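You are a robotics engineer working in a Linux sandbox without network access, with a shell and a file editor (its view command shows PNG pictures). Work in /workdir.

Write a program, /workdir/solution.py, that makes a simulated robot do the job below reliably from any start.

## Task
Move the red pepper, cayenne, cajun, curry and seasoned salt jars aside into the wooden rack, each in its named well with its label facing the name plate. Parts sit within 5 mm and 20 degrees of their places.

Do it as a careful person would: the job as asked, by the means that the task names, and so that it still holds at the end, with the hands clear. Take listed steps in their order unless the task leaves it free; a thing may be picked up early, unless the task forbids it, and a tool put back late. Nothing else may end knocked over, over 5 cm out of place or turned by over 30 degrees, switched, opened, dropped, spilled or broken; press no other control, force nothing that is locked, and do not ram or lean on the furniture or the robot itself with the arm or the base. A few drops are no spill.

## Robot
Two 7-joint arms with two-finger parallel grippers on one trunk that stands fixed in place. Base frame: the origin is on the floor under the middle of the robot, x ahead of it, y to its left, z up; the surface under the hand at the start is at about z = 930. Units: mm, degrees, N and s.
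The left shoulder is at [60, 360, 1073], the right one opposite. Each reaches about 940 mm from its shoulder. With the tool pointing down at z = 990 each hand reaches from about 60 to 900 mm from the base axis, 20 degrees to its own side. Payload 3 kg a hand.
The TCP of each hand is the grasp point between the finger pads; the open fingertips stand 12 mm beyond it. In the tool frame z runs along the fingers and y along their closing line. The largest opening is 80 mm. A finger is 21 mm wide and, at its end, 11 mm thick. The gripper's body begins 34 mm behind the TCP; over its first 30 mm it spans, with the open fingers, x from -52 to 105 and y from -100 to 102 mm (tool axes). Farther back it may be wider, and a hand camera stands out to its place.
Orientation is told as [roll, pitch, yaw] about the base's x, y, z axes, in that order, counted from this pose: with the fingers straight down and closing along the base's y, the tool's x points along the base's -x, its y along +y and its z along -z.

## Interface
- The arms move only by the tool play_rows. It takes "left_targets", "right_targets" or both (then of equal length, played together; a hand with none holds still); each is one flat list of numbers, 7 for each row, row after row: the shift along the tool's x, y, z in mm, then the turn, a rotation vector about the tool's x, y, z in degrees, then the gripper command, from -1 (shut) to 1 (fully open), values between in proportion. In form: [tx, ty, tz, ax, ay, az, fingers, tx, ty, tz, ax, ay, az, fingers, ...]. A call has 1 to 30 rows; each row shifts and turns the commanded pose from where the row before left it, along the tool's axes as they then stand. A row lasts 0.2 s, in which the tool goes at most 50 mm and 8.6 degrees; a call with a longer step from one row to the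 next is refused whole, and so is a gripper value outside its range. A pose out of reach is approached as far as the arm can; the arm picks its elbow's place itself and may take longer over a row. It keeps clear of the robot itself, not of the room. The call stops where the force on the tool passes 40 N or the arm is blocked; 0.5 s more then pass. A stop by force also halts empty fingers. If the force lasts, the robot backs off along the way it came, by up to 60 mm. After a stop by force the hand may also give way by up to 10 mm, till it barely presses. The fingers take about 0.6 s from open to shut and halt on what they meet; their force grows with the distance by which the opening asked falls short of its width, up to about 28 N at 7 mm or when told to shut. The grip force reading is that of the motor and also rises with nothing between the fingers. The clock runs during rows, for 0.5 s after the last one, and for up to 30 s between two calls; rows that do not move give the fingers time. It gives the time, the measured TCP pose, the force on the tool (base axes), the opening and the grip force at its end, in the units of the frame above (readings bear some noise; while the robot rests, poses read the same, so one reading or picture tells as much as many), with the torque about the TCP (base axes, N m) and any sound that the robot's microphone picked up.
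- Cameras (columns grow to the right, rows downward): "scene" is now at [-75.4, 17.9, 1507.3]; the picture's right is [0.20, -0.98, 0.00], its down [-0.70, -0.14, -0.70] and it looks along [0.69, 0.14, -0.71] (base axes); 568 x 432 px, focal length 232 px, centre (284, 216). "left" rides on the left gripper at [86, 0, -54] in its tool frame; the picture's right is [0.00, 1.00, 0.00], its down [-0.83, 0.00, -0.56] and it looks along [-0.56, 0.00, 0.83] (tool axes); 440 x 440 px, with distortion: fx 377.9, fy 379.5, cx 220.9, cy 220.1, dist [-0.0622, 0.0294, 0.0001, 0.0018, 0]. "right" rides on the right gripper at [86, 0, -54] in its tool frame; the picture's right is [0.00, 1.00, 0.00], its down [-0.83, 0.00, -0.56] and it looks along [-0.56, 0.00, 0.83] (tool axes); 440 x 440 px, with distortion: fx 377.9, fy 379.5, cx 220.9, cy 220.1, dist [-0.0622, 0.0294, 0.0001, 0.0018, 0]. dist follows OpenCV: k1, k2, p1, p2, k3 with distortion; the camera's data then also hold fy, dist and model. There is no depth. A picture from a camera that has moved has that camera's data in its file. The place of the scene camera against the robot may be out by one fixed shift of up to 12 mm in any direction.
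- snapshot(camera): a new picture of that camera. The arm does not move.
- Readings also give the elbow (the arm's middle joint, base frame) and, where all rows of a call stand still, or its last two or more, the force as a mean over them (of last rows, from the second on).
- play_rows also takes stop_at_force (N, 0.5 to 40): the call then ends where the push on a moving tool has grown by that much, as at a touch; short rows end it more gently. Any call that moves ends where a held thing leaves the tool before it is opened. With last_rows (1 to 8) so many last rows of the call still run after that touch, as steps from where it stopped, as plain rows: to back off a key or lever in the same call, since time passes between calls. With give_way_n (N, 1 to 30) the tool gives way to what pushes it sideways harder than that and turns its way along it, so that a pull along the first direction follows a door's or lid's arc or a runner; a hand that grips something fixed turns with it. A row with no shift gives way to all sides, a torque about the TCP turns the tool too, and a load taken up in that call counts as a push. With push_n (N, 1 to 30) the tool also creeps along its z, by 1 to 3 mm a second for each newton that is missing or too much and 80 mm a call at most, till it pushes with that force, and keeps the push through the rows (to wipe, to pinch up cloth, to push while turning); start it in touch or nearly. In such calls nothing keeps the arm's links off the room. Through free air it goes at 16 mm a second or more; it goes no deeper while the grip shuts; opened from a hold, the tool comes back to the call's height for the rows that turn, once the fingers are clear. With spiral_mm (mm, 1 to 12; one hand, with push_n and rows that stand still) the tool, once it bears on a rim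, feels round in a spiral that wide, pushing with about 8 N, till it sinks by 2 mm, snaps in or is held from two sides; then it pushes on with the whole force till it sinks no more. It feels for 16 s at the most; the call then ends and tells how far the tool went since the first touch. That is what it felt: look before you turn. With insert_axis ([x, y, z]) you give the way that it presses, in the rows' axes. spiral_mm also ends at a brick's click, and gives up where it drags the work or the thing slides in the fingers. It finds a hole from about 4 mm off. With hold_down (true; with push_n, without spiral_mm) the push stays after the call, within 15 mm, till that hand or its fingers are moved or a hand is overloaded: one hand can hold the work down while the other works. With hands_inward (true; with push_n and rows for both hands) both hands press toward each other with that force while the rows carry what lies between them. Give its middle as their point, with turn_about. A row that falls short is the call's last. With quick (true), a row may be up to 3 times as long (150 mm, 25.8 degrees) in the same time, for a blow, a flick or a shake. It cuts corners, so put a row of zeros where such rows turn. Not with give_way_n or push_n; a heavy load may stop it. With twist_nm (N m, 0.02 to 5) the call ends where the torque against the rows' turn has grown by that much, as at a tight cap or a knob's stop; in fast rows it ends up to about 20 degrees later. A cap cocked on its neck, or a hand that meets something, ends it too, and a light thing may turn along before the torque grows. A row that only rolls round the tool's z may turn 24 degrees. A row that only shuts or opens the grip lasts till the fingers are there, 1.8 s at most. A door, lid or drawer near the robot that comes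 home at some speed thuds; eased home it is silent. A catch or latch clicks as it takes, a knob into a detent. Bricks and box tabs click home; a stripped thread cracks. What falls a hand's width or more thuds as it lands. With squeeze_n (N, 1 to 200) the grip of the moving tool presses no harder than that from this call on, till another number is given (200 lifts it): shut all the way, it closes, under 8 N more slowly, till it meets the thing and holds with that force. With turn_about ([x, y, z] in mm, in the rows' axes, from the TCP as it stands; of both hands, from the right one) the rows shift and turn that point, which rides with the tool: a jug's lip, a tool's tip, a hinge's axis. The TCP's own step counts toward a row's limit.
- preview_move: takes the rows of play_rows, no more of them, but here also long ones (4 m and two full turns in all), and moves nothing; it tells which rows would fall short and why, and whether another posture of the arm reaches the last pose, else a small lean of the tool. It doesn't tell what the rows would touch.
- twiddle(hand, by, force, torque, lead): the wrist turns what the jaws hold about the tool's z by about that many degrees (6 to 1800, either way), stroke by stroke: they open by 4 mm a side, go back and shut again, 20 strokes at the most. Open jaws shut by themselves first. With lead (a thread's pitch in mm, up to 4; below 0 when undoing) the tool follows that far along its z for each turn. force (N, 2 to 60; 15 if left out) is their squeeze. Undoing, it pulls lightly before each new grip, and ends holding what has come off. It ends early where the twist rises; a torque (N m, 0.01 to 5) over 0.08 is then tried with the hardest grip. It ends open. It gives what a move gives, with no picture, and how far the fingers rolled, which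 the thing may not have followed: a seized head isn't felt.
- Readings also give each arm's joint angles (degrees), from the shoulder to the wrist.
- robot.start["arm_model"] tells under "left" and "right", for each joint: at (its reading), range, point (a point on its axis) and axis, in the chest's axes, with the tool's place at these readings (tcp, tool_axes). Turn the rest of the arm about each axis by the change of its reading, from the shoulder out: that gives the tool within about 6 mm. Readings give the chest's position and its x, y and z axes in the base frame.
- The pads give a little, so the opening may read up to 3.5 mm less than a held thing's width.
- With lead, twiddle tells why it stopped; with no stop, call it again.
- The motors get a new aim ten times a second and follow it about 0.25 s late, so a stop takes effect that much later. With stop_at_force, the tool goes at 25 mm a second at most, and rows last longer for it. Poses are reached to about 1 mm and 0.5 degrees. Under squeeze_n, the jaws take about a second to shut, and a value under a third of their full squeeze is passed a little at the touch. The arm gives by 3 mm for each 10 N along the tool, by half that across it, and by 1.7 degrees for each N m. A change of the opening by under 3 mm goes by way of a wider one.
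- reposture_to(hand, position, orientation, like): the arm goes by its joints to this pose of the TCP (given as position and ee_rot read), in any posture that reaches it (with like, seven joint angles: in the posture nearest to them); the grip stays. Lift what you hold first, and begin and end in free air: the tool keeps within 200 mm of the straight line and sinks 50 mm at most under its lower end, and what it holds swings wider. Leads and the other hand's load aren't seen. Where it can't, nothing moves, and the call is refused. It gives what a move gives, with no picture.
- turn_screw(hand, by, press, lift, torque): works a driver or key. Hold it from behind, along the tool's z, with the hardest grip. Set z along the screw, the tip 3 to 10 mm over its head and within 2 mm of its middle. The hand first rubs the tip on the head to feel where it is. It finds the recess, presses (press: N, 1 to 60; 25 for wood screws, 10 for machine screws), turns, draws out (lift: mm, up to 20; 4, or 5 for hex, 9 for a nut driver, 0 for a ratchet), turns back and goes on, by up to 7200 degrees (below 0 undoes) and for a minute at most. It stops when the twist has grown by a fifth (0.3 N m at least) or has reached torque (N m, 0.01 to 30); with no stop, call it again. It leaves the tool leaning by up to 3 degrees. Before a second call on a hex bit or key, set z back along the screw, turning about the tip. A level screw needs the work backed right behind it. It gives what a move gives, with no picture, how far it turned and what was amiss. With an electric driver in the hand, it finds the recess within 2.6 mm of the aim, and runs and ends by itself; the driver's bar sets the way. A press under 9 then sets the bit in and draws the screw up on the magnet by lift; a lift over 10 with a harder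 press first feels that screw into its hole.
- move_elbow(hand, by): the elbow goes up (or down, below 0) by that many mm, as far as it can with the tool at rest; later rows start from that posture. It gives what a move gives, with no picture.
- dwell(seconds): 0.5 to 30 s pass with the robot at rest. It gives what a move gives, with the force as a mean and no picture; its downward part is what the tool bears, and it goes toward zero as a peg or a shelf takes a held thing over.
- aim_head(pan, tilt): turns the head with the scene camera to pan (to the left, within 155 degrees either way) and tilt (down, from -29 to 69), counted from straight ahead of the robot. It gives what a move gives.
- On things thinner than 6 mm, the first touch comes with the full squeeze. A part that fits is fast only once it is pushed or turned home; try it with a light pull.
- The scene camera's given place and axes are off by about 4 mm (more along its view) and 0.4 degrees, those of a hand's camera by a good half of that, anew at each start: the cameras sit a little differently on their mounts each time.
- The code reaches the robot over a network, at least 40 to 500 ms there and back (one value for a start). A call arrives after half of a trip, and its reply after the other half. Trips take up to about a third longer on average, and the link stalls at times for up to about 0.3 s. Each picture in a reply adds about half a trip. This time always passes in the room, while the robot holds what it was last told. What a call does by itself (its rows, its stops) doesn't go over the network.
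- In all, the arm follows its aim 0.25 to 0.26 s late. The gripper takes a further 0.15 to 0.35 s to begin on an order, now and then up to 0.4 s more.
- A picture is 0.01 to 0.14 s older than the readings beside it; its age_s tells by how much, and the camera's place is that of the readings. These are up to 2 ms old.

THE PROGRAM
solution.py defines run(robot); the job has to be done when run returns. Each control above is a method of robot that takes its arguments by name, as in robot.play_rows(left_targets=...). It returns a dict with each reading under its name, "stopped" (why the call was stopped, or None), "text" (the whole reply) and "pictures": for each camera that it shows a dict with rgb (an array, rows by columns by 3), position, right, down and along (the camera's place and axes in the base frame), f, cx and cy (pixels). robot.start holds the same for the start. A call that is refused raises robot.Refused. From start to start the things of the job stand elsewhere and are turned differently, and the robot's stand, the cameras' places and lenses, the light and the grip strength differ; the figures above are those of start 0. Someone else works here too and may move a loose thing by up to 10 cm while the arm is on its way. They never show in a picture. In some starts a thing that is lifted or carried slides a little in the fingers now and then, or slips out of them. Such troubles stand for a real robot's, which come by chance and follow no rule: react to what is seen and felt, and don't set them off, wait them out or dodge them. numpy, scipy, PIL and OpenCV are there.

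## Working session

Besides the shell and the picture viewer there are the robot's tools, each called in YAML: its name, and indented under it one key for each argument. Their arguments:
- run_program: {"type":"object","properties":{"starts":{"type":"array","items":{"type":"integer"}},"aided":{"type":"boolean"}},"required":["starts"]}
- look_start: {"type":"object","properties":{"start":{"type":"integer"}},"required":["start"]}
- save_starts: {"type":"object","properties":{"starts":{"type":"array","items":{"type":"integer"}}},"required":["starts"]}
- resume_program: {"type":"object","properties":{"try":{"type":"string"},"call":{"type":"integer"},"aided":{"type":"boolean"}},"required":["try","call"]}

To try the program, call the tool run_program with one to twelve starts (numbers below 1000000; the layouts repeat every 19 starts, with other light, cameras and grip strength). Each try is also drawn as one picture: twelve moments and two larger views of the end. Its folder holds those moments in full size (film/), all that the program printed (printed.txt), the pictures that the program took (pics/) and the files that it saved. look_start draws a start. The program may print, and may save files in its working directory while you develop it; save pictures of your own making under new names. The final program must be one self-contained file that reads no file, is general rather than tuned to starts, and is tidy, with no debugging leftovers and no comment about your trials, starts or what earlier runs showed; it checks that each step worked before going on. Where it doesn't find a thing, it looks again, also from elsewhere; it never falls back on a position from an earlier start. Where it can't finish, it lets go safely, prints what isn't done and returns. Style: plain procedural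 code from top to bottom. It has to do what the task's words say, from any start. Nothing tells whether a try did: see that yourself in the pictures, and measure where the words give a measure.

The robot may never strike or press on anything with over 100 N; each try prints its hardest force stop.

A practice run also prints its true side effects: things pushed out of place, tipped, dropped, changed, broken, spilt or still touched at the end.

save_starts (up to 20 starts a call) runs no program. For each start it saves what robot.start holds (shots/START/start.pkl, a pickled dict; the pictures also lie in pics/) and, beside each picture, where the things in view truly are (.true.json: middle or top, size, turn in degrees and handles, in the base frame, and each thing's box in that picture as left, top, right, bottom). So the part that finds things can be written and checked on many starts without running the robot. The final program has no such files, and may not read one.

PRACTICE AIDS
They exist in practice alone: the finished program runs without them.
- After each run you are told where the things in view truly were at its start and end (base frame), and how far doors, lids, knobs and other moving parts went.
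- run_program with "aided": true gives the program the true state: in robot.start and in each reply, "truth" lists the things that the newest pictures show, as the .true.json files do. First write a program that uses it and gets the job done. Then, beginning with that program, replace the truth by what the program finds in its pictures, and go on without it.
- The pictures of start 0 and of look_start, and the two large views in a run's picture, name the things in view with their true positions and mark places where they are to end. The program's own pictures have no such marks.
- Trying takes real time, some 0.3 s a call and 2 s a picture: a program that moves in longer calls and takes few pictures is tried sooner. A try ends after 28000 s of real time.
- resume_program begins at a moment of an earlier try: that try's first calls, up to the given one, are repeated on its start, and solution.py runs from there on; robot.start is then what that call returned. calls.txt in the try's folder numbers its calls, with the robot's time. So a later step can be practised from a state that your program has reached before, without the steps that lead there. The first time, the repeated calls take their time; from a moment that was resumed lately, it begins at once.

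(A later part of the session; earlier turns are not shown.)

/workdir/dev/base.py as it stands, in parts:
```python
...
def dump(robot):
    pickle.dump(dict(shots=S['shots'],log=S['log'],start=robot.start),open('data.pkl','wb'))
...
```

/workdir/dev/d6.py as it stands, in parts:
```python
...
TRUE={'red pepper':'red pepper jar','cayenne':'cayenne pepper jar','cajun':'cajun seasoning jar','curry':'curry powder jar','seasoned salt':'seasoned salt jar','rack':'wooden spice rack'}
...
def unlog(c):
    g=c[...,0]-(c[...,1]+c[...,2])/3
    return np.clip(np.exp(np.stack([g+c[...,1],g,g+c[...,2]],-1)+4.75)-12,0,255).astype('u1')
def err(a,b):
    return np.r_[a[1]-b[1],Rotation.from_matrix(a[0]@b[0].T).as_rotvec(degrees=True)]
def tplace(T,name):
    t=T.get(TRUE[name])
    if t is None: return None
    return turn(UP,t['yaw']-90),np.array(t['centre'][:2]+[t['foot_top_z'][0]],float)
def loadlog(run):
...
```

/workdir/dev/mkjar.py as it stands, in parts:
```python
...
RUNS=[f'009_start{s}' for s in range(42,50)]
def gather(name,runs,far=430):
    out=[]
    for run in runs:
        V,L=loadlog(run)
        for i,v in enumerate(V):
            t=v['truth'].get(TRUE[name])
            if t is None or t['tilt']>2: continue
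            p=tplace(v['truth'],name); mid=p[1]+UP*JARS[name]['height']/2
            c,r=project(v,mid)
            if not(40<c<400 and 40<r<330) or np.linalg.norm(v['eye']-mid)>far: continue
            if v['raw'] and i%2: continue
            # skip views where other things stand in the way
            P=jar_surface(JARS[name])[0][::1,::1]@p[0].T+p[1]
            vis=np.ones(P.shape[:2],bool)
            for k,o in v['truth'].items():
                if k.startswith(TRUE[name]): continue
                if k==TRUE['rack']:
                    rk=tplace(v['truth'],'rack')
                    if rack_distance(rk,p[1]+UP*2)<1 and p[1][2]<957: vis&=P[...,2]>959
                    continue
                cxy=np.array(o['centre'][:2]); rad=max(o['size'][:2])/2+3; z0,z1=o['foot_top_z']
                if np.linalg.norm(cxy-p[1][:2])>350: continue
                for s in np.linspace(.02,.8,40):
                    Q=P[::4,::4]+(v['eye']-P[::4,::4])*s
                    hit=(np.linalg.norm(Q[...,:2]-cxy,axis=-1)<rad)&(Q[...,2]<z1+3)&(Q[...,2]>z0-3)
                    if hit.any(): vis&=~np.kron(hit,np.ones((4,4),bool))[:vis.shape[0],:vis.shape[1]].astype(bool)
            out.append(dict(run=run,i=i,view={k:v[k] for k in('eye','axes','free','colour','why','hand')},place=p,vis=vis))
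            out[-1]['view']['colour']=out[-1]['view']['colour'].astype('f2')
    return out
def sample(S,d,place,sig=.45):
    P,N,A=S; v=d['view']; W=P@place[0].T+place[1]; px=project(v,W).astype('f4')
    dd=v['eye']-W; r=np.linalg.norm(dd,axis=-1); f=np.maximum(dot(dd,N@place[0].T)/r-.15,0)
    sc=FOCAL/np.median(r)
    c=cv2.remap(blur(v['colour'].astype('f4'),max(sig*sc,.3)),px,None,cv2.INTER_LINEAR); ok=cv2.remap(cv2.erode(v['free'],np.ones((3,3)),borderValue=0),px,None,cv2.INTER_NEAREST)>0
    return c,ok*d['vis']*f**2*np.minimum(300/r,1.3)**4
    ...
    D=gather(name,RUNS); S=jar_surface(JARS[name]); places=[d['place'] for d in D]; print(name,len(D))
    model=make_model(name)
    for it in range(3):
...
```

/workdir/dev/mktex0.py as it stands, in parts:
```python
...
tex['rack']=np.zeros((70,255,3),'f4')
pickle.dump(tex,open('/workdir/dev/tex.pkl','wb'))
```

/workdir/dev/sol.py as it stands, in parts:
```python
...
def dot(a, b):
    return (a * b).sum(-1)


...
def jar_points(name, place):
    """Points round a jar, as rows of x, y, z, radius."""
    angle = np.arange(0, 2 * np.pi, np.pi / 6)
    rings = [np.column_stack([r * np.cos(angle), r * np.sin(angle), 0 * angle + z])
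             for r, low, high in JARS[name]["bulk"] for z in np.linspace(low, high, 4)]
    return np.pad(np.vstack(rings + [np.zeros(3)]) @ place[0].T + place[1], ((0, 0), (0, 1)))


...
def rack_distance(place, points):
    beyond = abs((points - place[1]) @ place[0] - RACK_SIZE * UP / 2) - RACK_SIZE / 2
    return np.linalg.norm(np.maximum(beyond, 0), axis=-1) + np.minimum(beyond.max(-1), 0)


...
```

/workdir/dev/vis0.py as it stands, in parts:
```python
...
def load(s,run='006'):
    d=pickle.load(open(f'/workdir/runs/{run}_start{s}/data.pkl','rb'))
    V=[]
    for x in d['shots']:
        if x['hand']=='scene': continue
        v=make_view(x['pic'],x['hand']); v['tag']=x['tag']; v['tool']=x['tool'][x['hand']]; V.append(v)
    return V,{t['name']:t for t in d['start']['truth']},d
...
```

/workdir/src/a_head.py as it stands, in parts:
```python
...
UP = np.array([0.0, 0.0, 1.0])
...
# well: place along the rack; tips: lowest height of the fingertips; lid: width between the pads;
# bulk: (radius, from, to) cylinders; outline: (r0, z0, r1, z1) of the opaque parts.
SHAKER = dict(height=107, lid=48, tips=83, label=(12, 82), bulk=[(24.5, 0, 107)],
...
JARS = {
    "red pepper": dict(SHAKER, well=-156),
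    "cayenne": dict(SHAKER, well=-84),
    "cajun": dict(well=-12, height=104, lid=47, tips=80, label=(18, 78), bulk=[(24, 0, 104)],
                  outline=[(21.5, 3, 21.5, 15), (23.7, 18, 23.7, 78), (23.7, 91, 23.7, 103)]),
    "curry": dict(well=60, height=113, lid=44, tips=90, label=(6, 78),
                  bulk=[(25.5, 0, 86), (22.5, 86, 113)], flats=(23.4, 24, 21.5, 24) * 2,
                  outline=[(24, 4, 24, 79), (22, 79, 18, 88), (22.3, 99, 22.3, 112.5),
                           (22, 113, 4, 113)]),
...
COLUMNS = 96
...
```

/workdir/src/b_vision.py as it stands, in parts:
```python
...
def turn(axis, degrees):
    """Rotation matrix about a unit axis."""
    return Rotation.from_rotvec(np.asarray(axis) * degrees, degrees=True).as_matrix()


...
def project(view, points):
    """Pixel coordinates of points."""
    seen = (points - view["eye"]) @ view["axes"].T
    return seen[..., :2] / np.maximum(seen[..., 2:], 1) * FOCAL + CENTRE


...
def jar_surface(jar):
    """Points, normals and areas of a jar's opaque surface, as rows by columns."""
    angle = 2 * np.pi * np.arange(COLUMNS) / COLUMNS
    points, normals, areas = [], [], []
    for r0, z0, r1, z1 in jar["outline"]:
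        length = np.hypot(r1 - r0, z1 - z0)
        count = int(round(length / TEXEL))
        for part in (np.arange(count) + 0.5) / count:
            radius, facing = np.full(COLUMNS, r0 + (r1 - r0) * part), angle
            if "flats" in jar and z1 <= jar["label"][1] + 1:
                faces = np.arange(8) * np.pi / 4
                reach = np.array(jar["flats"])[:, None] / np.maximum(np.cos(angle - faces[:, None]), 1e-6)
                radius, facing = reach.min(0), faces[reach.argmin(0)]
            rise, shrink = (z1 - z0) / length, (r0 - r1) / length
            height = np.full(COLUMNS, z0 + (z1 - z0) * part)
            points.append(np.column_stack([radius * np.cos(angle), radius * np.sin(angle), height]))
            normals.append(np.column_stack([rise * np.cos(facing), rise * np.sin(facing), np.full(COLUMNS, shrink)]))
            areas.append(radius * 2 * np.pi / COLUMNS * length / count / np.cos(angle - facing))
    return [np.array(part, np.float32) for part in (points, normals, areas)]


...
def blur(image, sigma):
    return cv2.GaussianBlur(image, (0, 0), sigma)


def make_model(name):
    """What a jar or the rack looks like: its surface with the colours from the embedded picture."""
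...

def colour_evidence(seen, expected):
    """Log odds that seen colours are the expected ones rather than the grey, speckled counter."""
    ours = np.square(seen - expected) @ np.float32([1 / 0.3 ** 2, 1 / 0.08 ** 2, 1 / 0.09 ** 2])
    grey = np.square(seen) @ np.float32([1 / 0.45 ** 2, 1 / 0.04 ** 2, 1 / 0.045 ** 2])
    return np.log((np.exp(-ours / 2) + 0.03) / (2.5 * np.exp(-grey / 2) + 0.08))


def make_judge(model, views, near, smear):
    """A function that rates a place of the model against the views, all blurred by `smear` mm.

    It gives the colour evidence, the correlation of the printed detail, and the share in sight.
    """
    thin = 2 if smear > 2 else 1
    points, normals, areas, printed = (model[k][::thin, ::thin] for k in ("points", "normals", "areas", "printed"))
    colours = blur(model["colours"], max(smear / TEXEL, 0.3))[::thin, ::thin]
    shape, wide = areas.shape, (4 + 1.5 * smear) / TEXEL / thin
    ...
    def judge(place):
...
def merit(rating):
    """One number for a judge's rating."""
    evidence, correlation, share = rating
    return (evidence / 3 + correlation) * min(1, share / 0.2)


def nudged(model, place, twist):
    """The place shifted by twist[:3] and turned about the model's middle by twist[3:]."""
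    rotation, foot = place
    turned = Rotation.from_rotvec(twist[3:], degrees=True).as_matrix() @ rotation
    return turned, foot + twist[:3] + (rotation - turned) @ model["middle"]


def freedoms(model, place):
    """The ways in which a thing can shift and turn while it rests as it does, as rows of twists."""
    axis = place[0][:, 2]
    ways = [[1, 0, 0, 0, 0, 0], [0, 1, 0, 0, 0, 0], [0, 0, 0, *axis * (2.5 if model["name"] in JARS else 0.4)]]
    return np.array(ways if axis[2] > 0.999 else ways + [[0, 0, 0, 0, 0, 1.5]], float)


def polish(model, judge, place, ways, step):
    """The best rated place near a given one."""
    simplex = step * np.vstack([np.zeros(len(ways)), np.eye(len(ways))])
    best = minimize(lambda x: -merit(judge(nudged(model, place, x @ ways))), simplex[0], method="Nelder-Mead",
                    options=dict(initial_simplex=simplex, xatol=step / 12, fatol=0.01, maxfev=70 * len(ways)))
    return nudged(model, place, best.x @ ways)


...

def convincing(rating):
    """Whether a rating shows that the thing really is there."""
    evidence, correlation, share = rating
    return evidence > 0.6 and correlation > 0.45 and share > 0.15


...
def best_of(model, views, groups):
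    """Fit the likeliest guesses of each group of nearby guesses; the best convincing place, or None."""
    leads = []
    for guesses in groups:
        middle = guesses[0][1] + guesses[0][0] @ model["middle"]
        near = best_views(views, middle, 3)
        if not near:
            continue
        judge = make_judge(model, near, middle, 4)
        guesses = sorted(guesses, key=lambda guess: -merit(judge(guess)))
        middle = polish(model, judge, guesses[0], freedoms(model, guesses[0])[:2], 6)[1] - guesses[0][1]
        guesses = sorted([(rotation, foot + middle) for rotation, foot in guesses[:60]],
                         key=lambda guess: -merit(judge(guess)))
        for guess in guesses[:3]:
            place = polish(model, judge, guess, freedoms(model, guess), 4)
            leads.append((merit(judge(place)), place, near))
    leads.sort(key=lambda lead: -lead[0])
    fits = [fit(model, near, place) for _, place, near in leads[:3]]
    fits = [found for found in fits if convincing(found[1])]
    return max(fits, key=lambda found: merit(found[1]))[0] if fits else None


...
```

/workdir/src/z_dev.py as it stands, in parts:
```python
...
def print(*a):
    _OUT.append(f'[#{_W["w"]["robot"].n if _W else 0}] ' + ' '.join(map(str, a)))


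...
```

```bash
cd /workdir/dev && export OMP_NUM_THREADS=1 OPENBLAS_NUM_THREADS=1; sed -i "s/if k.startswith(TRUE\[name\]): continue/if k.startswith(TRUE[name]) or 'size' not in o: continue/" mkjar.py; (python3 mkjar.py "red pepper" cayenne cajun > a.txt 2>&1 &) ; time python3 mkjar.py curry "seasoned salt"; sleep 40; cat a.txt
```

```text
curry 110
 mean [ 0.   -0.13 -0.22  0.03] sd [0.46 0.75 0.25 0.73] rating pct [0.45 0.93 1.21 0.34 0.51 0.62]
 mean [ 0.01 -0.08 -0.18  0.02] sd [0.47 0.83 0.27 0.74] rating pct [0.47 0.94 1.21 0.35 0.52 0.63]
seasoned salt 115
 mean [ 0.04  0.09 -0.09  0.05] sd [0.35 0.49 0.19 0.25] rating pct [1.43 1.81 2.   0.83 0.9  0.93]
 mean [ 0.01  0.03 -0.07  0.01] sd [0.36 0.51 0.19 0.31] rating pct [1.41 1.81 2.   0.83 0.9  0.93]
red pepper 104
 mean [-0.09 -0.12 -0.01  0.12] sd [0.36 0.5  0.21 0.46] rating pct [1.03 1.81 1.95 0.53 0.83 0.86]
 mean [-0.05 -0.06 -0.02  0.09] sd [0.38 0.5  0.19 0.47] rating pct [1.03 1.8  1.95 0.54 0.83 0.88]
cayenne 98
 mean [-0.04 -0.03  0.03  0.08] sd [0.38 0.49 0.21 0.37] rating pct [1.29 1.68 1.95 0.69 0.84 0.88]
 mean [-0.02 -0.04 -0.01  0.06] sd [0.39 0.49 0.22 0.34] rating pct [1.27 1.68 1.95 0.68 0.86 0.89]
cajun 105
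 mean [-0.02  0.14 -0.05  0.04] sd [0.35 0.48 0.21 0.34] rating pct [0.11 1.12 1.67 0.53 0.85 0.9 ]
 mean [-0.01  0.06 -0.02  0.06] sd [0.36 0.47 0.23 0.29] rating pct [0.06 1.09 1.64 0.52 0.84 0.89]
real	1m32.930s
user	1m6.283s
sys	0m24.251s
```

```bash
cd /workdir/dev && export OMP_NUM_THREADS=1 OPENBLAS_NUM_THREADS=1; cat > showtex.py <<'E'
from d6 import *
ims=[];sds=[]
for n in JARS:
    m,sd,w=pickle.load(open(f'/workdir/dev/jar_{n[:4]}.pkl','rb'))
    pad=lambda a: np.pad(np.roll(a[::-1],24,1),((0,90-len(a)),(0,2),(0,0)))
    ims.append(pad(unlog(m))); sds.append(pad(np.clip(sd*[400,1500,1500],0,255).astype('u1')))
cv2.imwrite('/workdir/dev/t.png',cv2.resize(np.vstack([np.hstack(ims),np.hstack(sds)])[:,:,::-1],None,fx=4,fy=4,interpolation=cv2.INTER_CUBIC))
E
python3 showtex.py
```

```text
(no output)
```

View /workdir/dev/t.png

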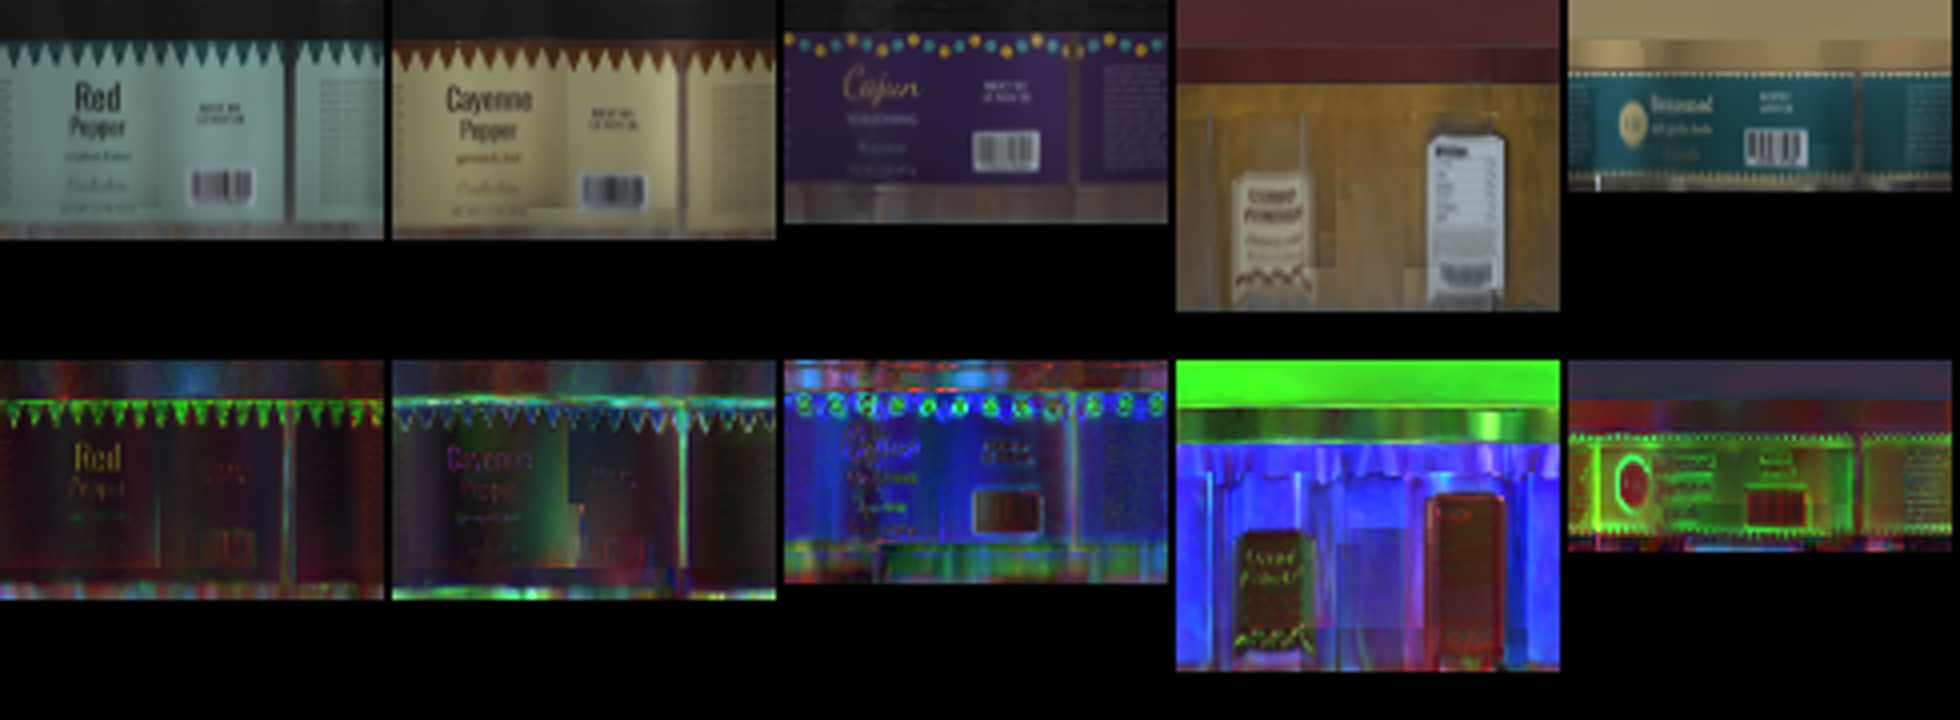

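```bash
cd /workdir/dev && export OMP_NUM_THREADS=1 OPENBLAS_NUM_THREADS=1; cat > g1.py <<'E'
from mkjar import *
D=gather('curry',RUNS,330)
ang=np.radians(np.arange(-180,180,1.5)); z=np.arange(4,80,.75)
out=[];cost=[]
rs=np.arange(21,29.1,.5)
for r in rs:
    A,Z=np.meshgrid(ang,z); P=np.dstack([r*np.cos(A),r*np.sin(A),Z]).astype('f4'); N=np.dstack([np.cos(A),np.sin(A),0*Z]).astype('f4')
    cs=[];ws=[]
    for d in D:
        dd=dict(d,vis=float(d['vis'][:50].mean()>.9)); c,w=sample((P,N,None),dd,d['place'],.4)
        g=c[...,0]-blur(c[...,0],8); cs.append(g); ws.append(np.sqrt(w))
    c=np.array(cs);w=np.array(ws); m=(c*w).sum(0)/w.sum(0); var=((c-m)**2*w).sum(0)/w.sum(0)
    cost.append((m**2).sum(0)/((m**2).sum(0)+var.sum(0))); out.append(m)
cost=np.array(cost)
for k in range(0,len(ang),4):
    cc=cost[:,max(k-1,0):k+3].mean(1)
    print(int(round(np.degrees(ang[k]))),rs[cc.argmax()],round(cc.max(),2),end=' | ')
im=np.vstack([np.roll(out[i][::-1],60,1) for i in (2,5,8,11)])
cv2.imwrite('t.png',cv2.resize(np.clip(128+im*300,0,255).astype('u1'),None,fx=3,fy=3))
E
python3 g1.py
```

```text
-180 24.0 0.6 | -174 24.0 0.67 | -168 24.5 0.72 | -162 25.0 0.74 | -156 25.5 0.79 | -150 25.5 0.87 | -144 26.0 0.76 | -138 26.0 0.89 | -132 29.0 0.57 | -126 27.0 0.41 | -120 22.5 0.33 | -114 22.0 0.4 | -108 22.0 0.28 | -102 25.0 0.29 | -96 29.0 0.19 | -90 21.0 0.18 | -84 28.5 0.18 | -78 27.5 0.18 | -72 27.0 0.25 | -66 26.0 0.33 | -60 27.0 0.5 | -54 22.5 0.35 | -48 25.5 0.6 | -42 25.0 0.56 | -36 27.5 0.49 | -30 26.0 0.74 | -24 25.5 0.57 | -18 25.0 0.47 | -12 25.0 0.47 | -6 24.5 0.56 | 0 24.5 0.54 | 6 24.5 0.46 | 12 23.5 0.41 | 18 23.5 0.39 | 24 24.5 0.48 | 30 25.5 0.7 | 36 22.5 0.26 | 42 25.5 0.42 | 48 26.0 0.45 | 54 24.5 0.31 | 60 27.0 0.19 | 66 21.5 0.21 | 72 21.0 0.22 | 78 24.5 0.22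 | 84 24.5 0.21 | 90 25.0 0.29 | 96 24.5 0.18 | 102 23.0 0.15 | 108 22.5 0.14 | 114 22.5 0.19 | 120 23.5 0.25 | 126 23.5 0.25 | 132 21.5 0.48 | 138 25.0 0.66 | 144 27.0 0.44 | 150 26.0 0.76 | 156 25.5 0.59 | 162 25.0 0.56 | 168 24.5 0.58 | 174 24.0 0.64 | 
```

View /workdir/dev/t.png

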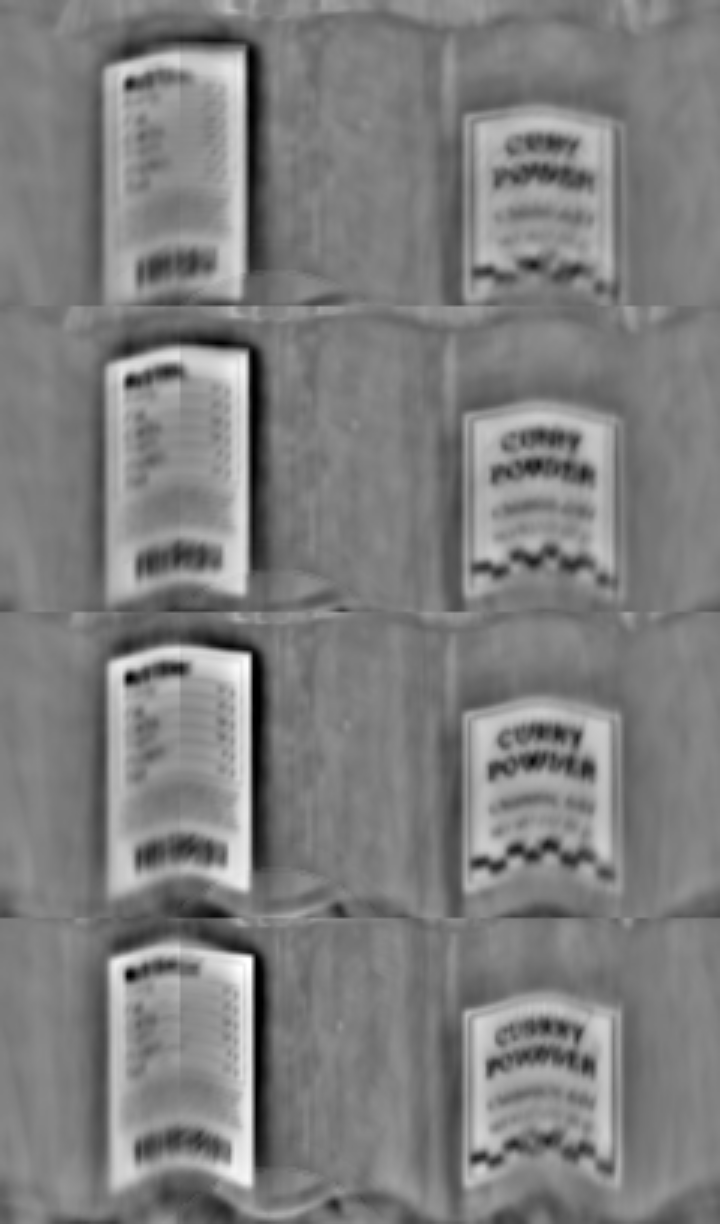

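```bash
cd /workdir && export OMP_NUM_THREADS=1 OPENBLAS_NUM_THREADS=1; python3 - <<'E'
import re
s=open('src/a_head.py').read()
s=s.replace("""bulk=[(25.5, 0, 86), (22.5, 86, 113)], flats=(23.4, 24, 21.5, 24) * 2,
                  outline=[(24, 4, 24, 79),""","""bulk=[(26.3, 0, 86), (22.5, 86, 113)], bulge=(0, 0.6, 1.7, 1.2, -1.2, -2.2, -2.5),
                  outline=[(24.1, 6, 24.1, 79),""")
s=s.replace("""# bulk: (radius, from, to) cylinders; outline: (r0, z0, r1, z1) of the opaque parts.""","""# bulk: (radius, from, to) cylinders; outline: (r0, z0, r1, z1) of the opaque parts;
# bulge: what a body that is not round adds to the radius, from its front to its side.""")
open('src/a_head.py','w').write(s)
s=open('src/b_vision.py').read()
old=s[s.index("            radius, facing = np.full(COLUMNS"):s.index("    return [np.array(part, np.float32) for part in (points, normals, areas)]")]
new='''            radius = r0 + (r1 - r0) * part + bulge * (z0 < jar["label"][1])
            rise, shrink = (z1 - z0) / length, (r0 - r1) / length
            points.append(radius[:, None] * outward + (z0 + (z1 - z0) * part) * UP)
            normals.append(rise * outward + shrink * UP)
            areas.append(radius * 2 * np.pi / COLUMNS * length / count)
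'''
s=s.replace(old,new)
s=s.replace('''    points, normals, areas = [], [], []
    for r0''','''    outward = np.column_stack([np.cos(angle), np.sin(angle), 0 * angle])
    bulge = np.interp(np.arcsin(abs(outward[:, 1])), np.linspace(0, np.pi / 2, 7), jar.get("bulge", np.zeros(7)))
    points, normals, areas = [], [], []
    for r0''')
open('src/b_vision.py','w').write(s)
E
python3 dev/build.py; cd dev; sed -i "s/    model=make_model(name)$/    model=make_model(name); model['colours']=None/" mkjar.py; python3 mkjar.py curry; cat > g2.py <<'E'
from mkjar import *
for name in JARS:
    D=gather(name,RUNS[:5]); S=jar_surface(JARS[name]); m=pickle.load(open(f'jar_{name[:4]}.pkl','rb'))[0]
    ch=np.linalg.norm(m[...,1:],axis=-1); u=m[...,1:]/ch[...,None]
    R=[]
    for d in D:
        c,w=sample(S,d,d['place']); w=np.sqrt(w)
        if w.sum()<1: continue
        gain=((c-m)[...,0]*w).sum()/w.sum(); r=c-m
        k=np.random.rand(*w.shape)<w/w.max()*.3
        R.append(np.c_[ch[k],r[k][:,0]-gain,dot(r[k][:,1:],u[k]),r[k][:,1]*u[k][:,1]-r[k][:,2]*u[k][:,0],0*ch[k]+gain,m[k][:,0]])
    R=np.vstack(R); print(name,'gain pct',np.percentile(R[:,4],[1,10,50,90,99]))
    for lo,hi in((0,.1),(.1,.25),(.25,.45),(.45,.7),(.7,2)):
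        k=(R[:,0]>lo)&(R[:,0]<=hi)
        if k.sum()>200: print('  ',lo,hi,k.sum(),'lum',R[k,5].mean().round(2),*[np.percentile(R[k,j],[5,16,50,84,95]) for j in(1,2,3)])
E
python3 g2.py; python3 showtex.py
```

```text
curry 110
 mean [ 0.07 -0.18 -0.18  0.04] sd [0.48 0.55 0.25 0.46] rating pct [0.47 0.93 1.27 0.39 0.55 0.65]
 mean [ 0.03 -0.14 -0.15  0.01] sd [0.5  0.59 0.27 0.47] rating pct [0.47 0.92 1.27 0.38 0.56 0.64]
red pepper gain pct [-0.27 -0.16  0.09  0.25  0.39]
   0 0.1 4525 lum -0.95 [-0.19 -0.11  0.01  0.2   0.41] [-0.07 -0.03 -0.    0.03  0.07] [-0.07 -0.03 -0.    0.02  0.04]
   0.1 0.25 8210 lum 0.08 [-0.27 -0.15 -0.02  0.08  0.17] [-0.04 -0.02 -0.    0.01  0.03] [-0.04 -0.02 -0.    0.02  0.03]
   0.25 0.45 803 lum -0.39 [-0.41 -0.21 -0.02  0.24  0.49] [-0.18 -0.13 -0.03  0.06  0.16] [-0.04 -0.03 -0.    0.01  0.03]
   0.45 0.7 429 lum -0.69 [-0.21 -0.1   0.05  0.33  0.55] [-0.31 -0.24 -0.13  0.02  0.07] [-0.04 -0.03 -0.01  0.01  0.02]
cayenne gain pct [-0.4  -0.22  0.05  0.2   0.38]
   0 0.1 3940 lum -1.02 [-0.21 -0.12  0.01  0.17  0.33] [-0.09 -0.04 -0.    0.03  0.08] [-0.05 -0.02  0.    0.02  0.05]
   0.1 0.25 4966 lum 0.04 [-0.29 -0.16 -0.02  0.07  0.17] [-0.05 -0.02  0.01  0.04  0.06] [-0.05 -0.03 -0.01  0.01  0.04]
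   0.25 0.45 4579 lum -0.1 [-0.25 -0.12  0.01  0.12  0.25] [-0.1  -0.04 -0.    0.03  0.09] [-0.05 -0.02 -0.    0.03  0.05]
   0.45 0.7 767 lum -0.72 [-0.18 -0.09  0.02  0.23  0.46] [-0.3  -0.19 -0.05  0.05  0.1 ] [-0.07 -0.04  0.    0.05  0.08]
cajun gain pct [-0.47 -0.27  0.06  0.34  0.44]
   0 0.1 3464 lum -1.01 [-0.31 -0.16  0.03  0.24  0.43] [-0.15 -0.05 -0.01  0.03  0.06] [-0.16 -0.03 -0.    0.02  0.05]
   0.1 0.25 1258 lum -0.42 [-0.32 -0.19 -0.01  0.16  0.3 ] [-0.16 -0.1  -0.02  0.07  0.13] [-0.22 -0.09 -0.01  0.06  0.15]
   0.25 0.45 2140 lum -0.52 [-0.29 -0.18 -0.05  0.1   0.24] [-0.27 -0.15 -0.02  0.06  0.13] [-0.14 -0.03  0.01  0.08  0.17]
   0.45 0.7 6138 lum -0.7 [-0.19 -0.12 -0.02  0.1   0.2 ] [-0.33 -0.19 -0.06  0.03  0.07] [-0.05 -0.03  0.01  0.06  0.12]
curry gain pct [-0.36 -0.17  0.07  0.31  0.42]
   0 0.1 1029 lum 0.22 [-0.61 -0.3  -0.1   0.06  0.16] [-0.09 -0.05 -0.01  0.01  0.03] [-0.03 -0.02 -0.    0.01  0.02]
   0.1 0.25 1894 lum 0.01 [-0.37 -0.2  -0.02  0.14  0.26] [-0.1  -0.06 -0.01  0.04  0.11] [-0.04 -0.02  0.    0.03  0.05]
   0.25 0.45 4050 lum -0.35 [-0.32 -0.2  -0.01  0.18  0.35] [-0.25 -0.17 -0.02  0.11  0.22] [-0.04 -0.03  0.    0.04  0.1 ]
   0.45 0.7 18274 lum -0.55 [-0.31 -0.16  0.02  0.16  0.26] [-0.32 -0.22 -0.02  0.09  0.14] [-0.06 -0.04 -0.    0.02  0.05]
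   0.7 2 1969 lum -0.32 [-0.25 -0.18  0.01  0.16  0.27] [-0.45 -0.29 -0.05  0.09  0.16] [-0.07 -0.05 -0.01  0.03  0.06]
seasoned salt gain pct [-0.41 -0.34 -0.01  0.19  0.35]
   0 0.1 473 lum -0.11 [-0.4  -0.23 -0.01  0.25  0.44] [-0.05 -0.03 -0.    0.02  0.08] [-0.05 -0.02 -0.    0.01  0.03]
   0.1 0.25 1245 lum -0.01 [-0.45 -0.28 -0.05  0.17  0.29] [-0.13 -0.07 -0.01  0.05  0.16] [-0.1  -0.05  0.    0.07  0.18]
   0.25 0.45 15772 lum 0.08 [-0.32 -0.13  0.03  0.13  0.21] [-0.1  -0.06 -0.    0.04  0.05] [-0.03 -0.02 -0.    0.01  0.03]
   0.45 0.7 3642 lum -0.56 [-0.3  -0.19  0.01  0.18  0.33] [-0.26 -0.14 -0.02  0.04  0.08] [-0.05 -0.03 -0.01  0.01  0.02]
   0.7 2 465 lum -0.49 [-0.34 -0.25 -0.04  0.13  0.25] [-0.26 -0.13 -0.02  0.04  0.06] [-0.04 -0.02 -0.    0.01  0.01]
```

View /workdir/dev/t.png

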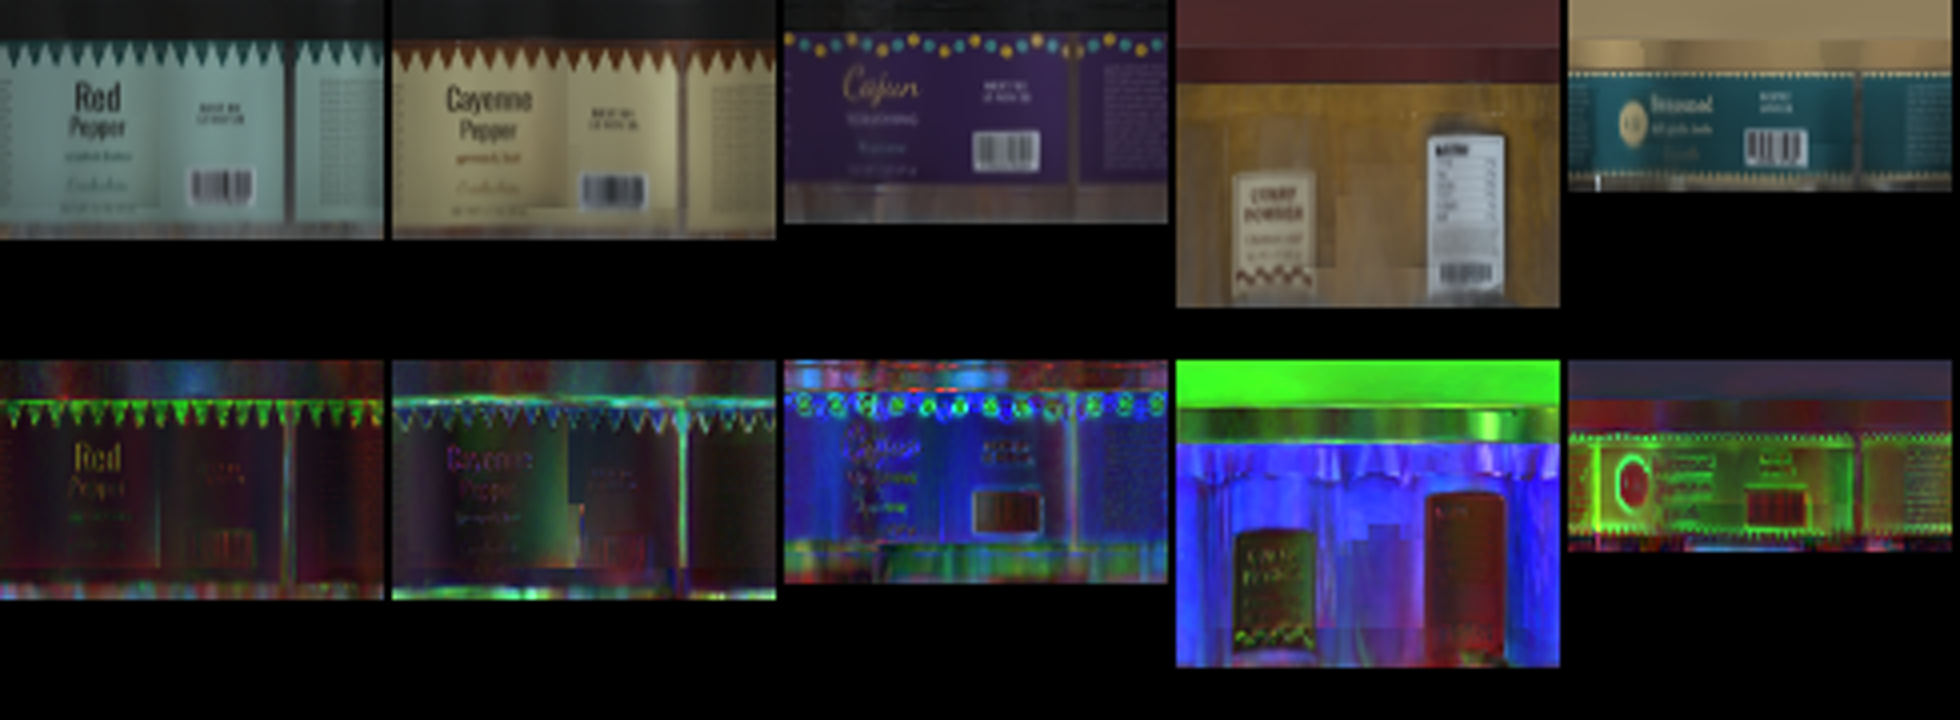

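```bash
cd /workdir && export OMP_NUM_THREADS=1 OPENBLAS_NUM_THREADS=1; python3 - <<'E'
import pickle,numpy as np
tex=pickle.load(open('dev/tex.pkl','rb'))
for n in list(tex):
    if n!='rack':
        m=pickle.load(open(f'dev/jar_{n[:4]}.pkl','rb'))[0]; m[...,0]+=.05; tex[n]=m; print(n,m.shape,np.abs(m).max((0,1)))
pickle.dump(tex,open('dev/tex.pkl','wb'))
s=open('src/b_vision.py').read()
old=s[s.index("def colour_evidence"):s.index("def make_judge")]
new='''def colour_evidence(seen, expected):
    """Log odds that seen colours are the expected ones, paler or richer, rather than the grey counter."""
    miss = seen - expected
    richness = np.hypot(expected[..., 1], expected[..., 2]) + 1e-4
    along = (miss[..., 1] * expected[..., 1] + miss[..., 2] * expected[..., 2]) / richness
    across = (miss[..., 1] * expected[..., 2] - miss[..., 2] * expected[..., 1]) / richness
    ours = np.square(miss[..., 0] / 0.3) + np.square(along / (0.06 + 0.22 * richness)) + np.square(across / 0.07)
    grey = np.square(seen) @ np.float32([1 / 0.45 ** 2, 1 / 0.04 ** 2, 1 / 0.045 ** 2])
    return np.log((np.exp(-ours / 2) + 0.03) / (2.5 * np.exp(-grey / 2) + 0.08))


'''
s=s.replace(old,new)
old=s[s.index("def polish"):s.index("def convincing")]
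new='''def polish(model, judge, place, ways, step, stiffness=0.0):
    """The best rated place near a given one; a stiffness holds it where the views tell little."""
    simplex = step * np.vstack([np.zeros(len(ways)), np.eye(len(ways))])
    best = minimize(lambda x: stiffness * x @ x - merit(judge(nudged(model, place, x @ ways))), simplex[0],
                    method="Nelder-Mead",
                    options=dict(initial_simplex=simplex, xatol=step / 12, fatol=0.01, maxfev=70 * len(ways)))
    return nudged(model, place, best.x @ ways)


def fit(model, views, place, ways=None, stiffness=0.0):
    """Refine a place, directly and by way of blurred views; gives the better result with its rating."""
    ways = freedoms(model, place) if ways is None else ways
    rough, fine = (make_judge(model, views, middle_of(model, place), smear) for smear in (2.5, 0.7))
    near = polish(model, fine, place, ways, 0.8, stiffness)
    far = polish(model, fine, polish(model, rough, place, ways, 2.5, stiffness / 4), ways, 0.8, stiffness)
    best = far if merit(fine(far)) > merit(fine(near)) + 0.03 else near
    return best, fine(best)


def best_spin(model, views, place):
    """Try a jar at every turn about its axis; the best place, its rating, and its lead over other turns."""
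    rough, fine = (make_judge(model, views, middle_of(model, place), smear) for smear in (1.5, 0.7))
    spun = [(place[0] @ turn(UP, spin), place[1]) for spin in range(0, 360, 3)]
    merits = np.array([merit(rough(guess)) for guess in spun])
    tops = np.flatnonzero(merits == ndimage.maximum_filter1d(merits, 9, mode="wrap"))
    fits = [polish(model, fine, spun[k], freedoms(model, place), 0.8) for k in tops[np.argsort(-merits[tops])[:4]]]
    fits.sort(key=lambda guess: -merit(fine(guess)))
    rivals = [merit(fine(guess)) for guess in fits if angle_between(guess, fits[0]) > 8]
    return fits[0], fine(fits[0]), merit(fine(fits[0])) - max(rivals, default=0)


'''
s=s.replace(old,new)
s=s.replace('''def nudged(model''','''def middle_of(model, place):
    return place[1] + place[0] @ model["middle"]


def angle_between(place, other):
    return np.degrees(Rotation.from_matrix(place[0].T @ other[0]).magnitude())


def nudged(model''')
s=s.replace('''middle = guesses[0][1] + guesses[0][0] @ model["middle"]''','''middle = middle_of(model, guesses[0])''')
open('src/b_vision.py','w').write(s)
E
python3 dev/build.py; cat > dev/f1.py <<'E'
from d6 import *
cv2.setNumThreads(1)
M={n:make_model(n) for n in TRUE}
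def unhidden(places,name,view):
    free=view['free'].copy()
    far=np.linalg.norm((places[name][1]-view['eye'])[:2]) if name in JARS else np.inf
    for other in JARS:
        if other!=name and np.linalg.norm((places[other][1]-view['eye'])[:2])<far:
            pts=jar_points(other,places[other])[:,:3]
            if ((pts-view['eye'])@view['axes'][2]).min()>20:
                hull=cv2.convexHull(np.rint(project(view,pts)).astype(np.int32))
                cv2.fillConvexPoly(free,hull,0); cv2.polylines(free,[hull],True,0,7)
    return dict(view,free=free)
def sunk(m): return dict(m,areas=m['areas']*(m['points'][...,2]>21))
rows=[]
rng=np.random.default_rng(0)
for run in sys.argv[2:]:
    V,L=loadlog(run); I=[i for i,v in enumerate(V) if not v['raw']]
    for i in I:
        v=V[i]; T={n:tplace(v['truth'],n) for n in TRUE}; why=v['why'][-1]
        if v['why'][1]=='look': names=list(JARS); why='final'
        else:
            axis=v['arm']['pose'][:3] if why!='look' else v['eye']+290*v['axes'][2]
            names=[min(JARS,key=lambda n:np.linalg.norm(T[n][1]+UP*(JARS[n]['height']-40)-axis))]
            if why=='follow': why+='60' if V[i+1]['why'][-1]=='follow' else '0'
            if why=='check_hold': why='closed' if V[i-1]['why'][-1]=='follow' else 'lifted' if v['why'][-2]=='pick_up' else 'hover'
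            if why=='hover' and rack_distance(T['rack'],T[names[0]][1])<30: names.append('rack')
        for n in names:
            t=T[n]; m=M[n]; u=unhidden(T,n,v)
            if n!='rack' and 935<t[1][2]<941: m=sunk(m)
            g=nudged(m,t,rng.normal(size=6)*[.8,.8,0,0,0,1.5 if n!='rack' else .3])
            p,r=fit(m,[u],g,None,.002); e=err(p,t)
            lead=spin=np.nan
            if why in('look','final'):
                p2,r2,lead=best_spin(m,[u],p); spin=err(p2,t)[5]
            rows.append((run,i,why,n,*e[[0,1,5]],*r,lead,spin))
pickle.dump(rows,open(sys.argv[1],'wb'))
E
cat > dev/f2.py <<'E'
from d6 import *
R=sum([pickle.load(open(f,'rb')) for f in sys.argv[1:]],[])
for why in('look','follow60','follow0','closed','lifted','hover','put_down','final'):
    for n in TRUE:
        A=np.array([r[4:] for r in R if r[2]==why and r[3]==n])
        if len(A): print(f'{why:9s}{n[:8]:9s}{len(A):3d} rms',np.sqrt((A[:,:3]**2).mean(0)),'max',abs(A[:,:3]).max(0),'ev',np.percentile(A[:,3],[0,50]),'corr',np.percentile(A[:,4],[0,50]),'share',A[:,5].min().round(2), '' if np.isnan(A[0,6]) else f'lead {np.percentile(A[:,6],[0,20,50])} wrong {A[abs(A[:,7])>8][:,6:].ravel()}')
E
cd dev; time (python3 f1.py a.pkl 009_start4{2,3,4,5} & python3 f1.py b.pkl 009_start4{6,7,8,9}; wait); python3 f2.py a.pkl b.pkl
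```

```text
red pepper (60, 96, 3) [1.1917856  0.63361305 0.13907343]
cayenne (60, 96, 3) [1.2043864 0.5041232 0.5284547]
cajun (56, 96, 3) [1.4207326  0.6437687  0.88354933]
curry (77, 96, 3) [0.8883195 0.5861584 0.8732562]
seasoned salt (48, 96, 3) [0.96545726 0.7441135  0.33656538]
look     red pepp  18 rms [0.46 0.58 0.55] max [0.92 1.25 1.46] ev [1.54 1.98] corr [0.82 0.87] share 0.85 lead [0.04 0.08 0.13] wrong []
look     cayenne   16 rms [0.63 0.51 0.76] max [1.51 1.01 1.4 ] ev [1.77 2.12] corr [0.85 0.89] share 1.0 lead [0.01 0.04 0.08] wrong [  0.01 -38.4 ]
look     cajun     16 rms [0.34 0.4  0.41] max [0.83 0.94 1.  ] ev [1.02 1.76] corr [0.72 0.87] share 1.0 lead [0.21 0.24 0.43] wrong []
look     curry     18 rms [0.52 0.66 1.97] max [0.98 1.49 6.12] ev [0.47 1.63] corr [0.39 0.62] share 1.0 lead [0.04 0.12 0.32] wrong [   0.04 -177.38    0.05  175.24]
look     seasoned  22 rms [0.46 0.57 0.51] max [1.37 0.99 1.01] ev [1.93 2.16] corr [0.84 0.9 ] share 1.0 lead [0.15 0.24 0.3 ] wrong []
follow60 red pepp   9 rms [0.45 0.6  0.44] max [0.81 0.85 0.89] ev [1.63 1.9 ] corr [0.81 0.88] share 1.0 
follow60 cayenne    8 rms [0.3  0.61 0.68] max [0.57 0.92 1.33] ev [0.94 1.8 ] corr [0.7  0.89] share 1.0 
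follow60 cajun      8 rms [0.41 0.54 0.24] max [0.82 0.99 0.62] ev [1.51 1.67] corr [0.86 0.88] share 1.0 
follow60 curry      9 rms [0.61 0.32 4.07] max [ 1.09  0.51 10.36] ev [1.42 1.64] corr [0.28 0.71] share 0.92 
follow60 seasoned  11 rms [0.34 0.61 0.39] max [0.74 1.39 0.71] ev [2.08 2.29] corr [0.91 0.93] share 1.0 
follow0  red pepp   9 rms [0.51 0.67 0.53] max [0.99 0.97 1.17] ev [1.92 2.09] corr [0.83 0.91] share 0.98 
follow0  cayenne    8 rms [0.4  0.69 0.94] max [0.76 1.36 1.85] ev [1.52 2.06] corr [0.86 0.93] share 0.98 
follow0  cajun      8 rms [0.38 0.44 0.2 ] max [0.67 0.92 0.34] ev [1.89 1.98] corr [0.95 0.96] share 0.98 
follow0  curry      9 rms [0.75 0.86 2.32] max [1.92 1.96 6.19] ev [1.2  1.81] corr [0.58 0.68] share 0.88 
follow0  seasoned  11 rms [0.4  0.51 0.44] max [0.79 1.15 0.71] ev [1.73 2.18] corr [0.91 0.96] share 0.98 
closed   red pepp   9 rms [0.41 0.59 0.68] max [0.91 1.01 1.2 ] ev [1.87 2.16] corr [0.83 0.92] share 0.93 
closed   cayenne    8 rms [0.61 0.63 0.64] max [1.11 1.02 1.09] ev [1.65 2.08] corr [0.85 0.93] share 0.93 
closed   cajun      8 rms [0.54 0.46 0.21] max [0.96 0.66 0.27] ev [1.93 2.01] corr [0.95 0.96] share 0.94 
closed   curry      9 rms [0.73 0.81 3.59] max [ 1.69  1.93 10.21] ev [1.17 1.91] corr [0.58 0.69] share 0.81 
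closed   seasoned  11 rms [0.6  0.35 0.38] max [1.51 0.87 0.86] ev [1.73 2.15] corr [0.91 0.95] share 0.9 
lifted   red pepp   8 rms [0.58 0.39 0.58] max [1.08 0.59 1.11] ev [1.96 2.1 ] corr [0.83 0.93] share 0.93 
lifted   cayenne    8 rms [0.52 0.78 0.64] max [0.91 1.57 0.98] ev [1.77 2.11] corr [0.9  0.93] share 0.93 
lifted   cajun      8 rms [0.83 0.72 0.22] max [1.79 1.4  0.39] ev [1.92 2.02] corr [0.95 0.95] share 0.94 
lifted   curry      9 rms [0.73 0.73 3.37] max [1.38 1.33 8.87] ev [1.22 1.9 ] corr [0.6  0.68] share 0.81 
lifted   seasoned  10 rms [0.5  0.49 0.35] max [1.03 1.   0.5 ] ev [1.69 2.13] corr [0.91 0.96] share 0.89 
hover    red pepp   8 rms [0.52 0.5  0.56] max [0.91 0.85 0.94] ev [1.77 2.08] corr [0.85 0.92] share 0.93 
hover    cayenne    8 rms [0.53 0.39 0.52] max [0.99 0.63 1.18] ev [1.58 2.09] corr [0.88 0.92] share 0.89 
hover    cajun      8 rms [0.33 0.42 0.39] max [0.47 0.88 0.63] ev [1.82 1.96] corr [0.93 0.95] share 0.83 
hover    curry      9 rms [0.55 1.02 2.5 ] max [0.88 1.84 5.22] ev [1.22 1.86] corr [0.4  0.62] share 0.81 
hover    seasoned  10 rms [0.52 0.53 0.41] max [0.91 1.3  0.86] ev [1.87 2.11] corr [0.92 0.95] share 0.89 
hover    rack      40 rms [0.64 0.59 0.36] max [1.3  1.56 0.72] ev [1.03 2.11] corr [0.51 0.87] share 0.1 
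put_down red pepp   8 rms [0.23 0.58 0.8 ] max [0.41 0.91 1.3 ] ev [1.58 1.84] corr [0.84 0.9 ] share 1.0 
put_down cayenne    8 rms [0.23 0.62 7.25] max [ 0.5   1.19 20.49] ev [0.96 1.53] corr [0.8 0.9] share 0.81 
put_down cajun      8 rms [0.52 0.47 0.29] max [0.82 0.84 0.57] ev [0.44 1.22] corr [0.83 0.87] share 0.75 
put_down curry      9 rms [0.37 0.68 1.28] max [0.95 1.14 3.11] ev [1.03 1.76] corr [0.32 0.48] share 1.0 
put_down seasoned  10 rms [0.43 0.49 0.43] max [0.84 0.98 0.61] ev [2.02 2.19] corr [0.89 0.93] share 1.0 
final    red pepp  16 rms [0.42 1.01 0.98] max [1.02 2.1  3.19] ev [1.46 1.83] corr [0.73 0.83] share 0.35 lead [0.04 0.08 0.14] wrong []
final    cayenne   16 rms [0.53 0.7  0.81] max [1.3  1.56 1.66] ev [1.46 1.83] corr [0.77 0.85] share 0.31 lead [0.04 0.08 0.18] wrong []
final    cajun     16 rms [0.4  0.82 0.7 ] max [0.74 1.66 1.29] ev [0.4  1.54] corr [0.6  0.85] share 0.2 lead [0.02 0.17 0.32] wrong []
final    curry     16 rms [0.49 1.36 1.63] max [1.17 4.24 3.56] ev [1.21 1.64] corr [0.52 0.82] share 0.3 lead [0.15 0.23 0.42] wrong []
final    seasoned  16 rms [0.52 1.11 1.16] max [0.99 2.64 2.94] ev [0.8  2.18] corr [0.7  0.89] share 0.1 lead [0.08 0.17 0.26] wrong []
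real	2m5.702s
user	3m36.446s
sys	0m12.988s
```

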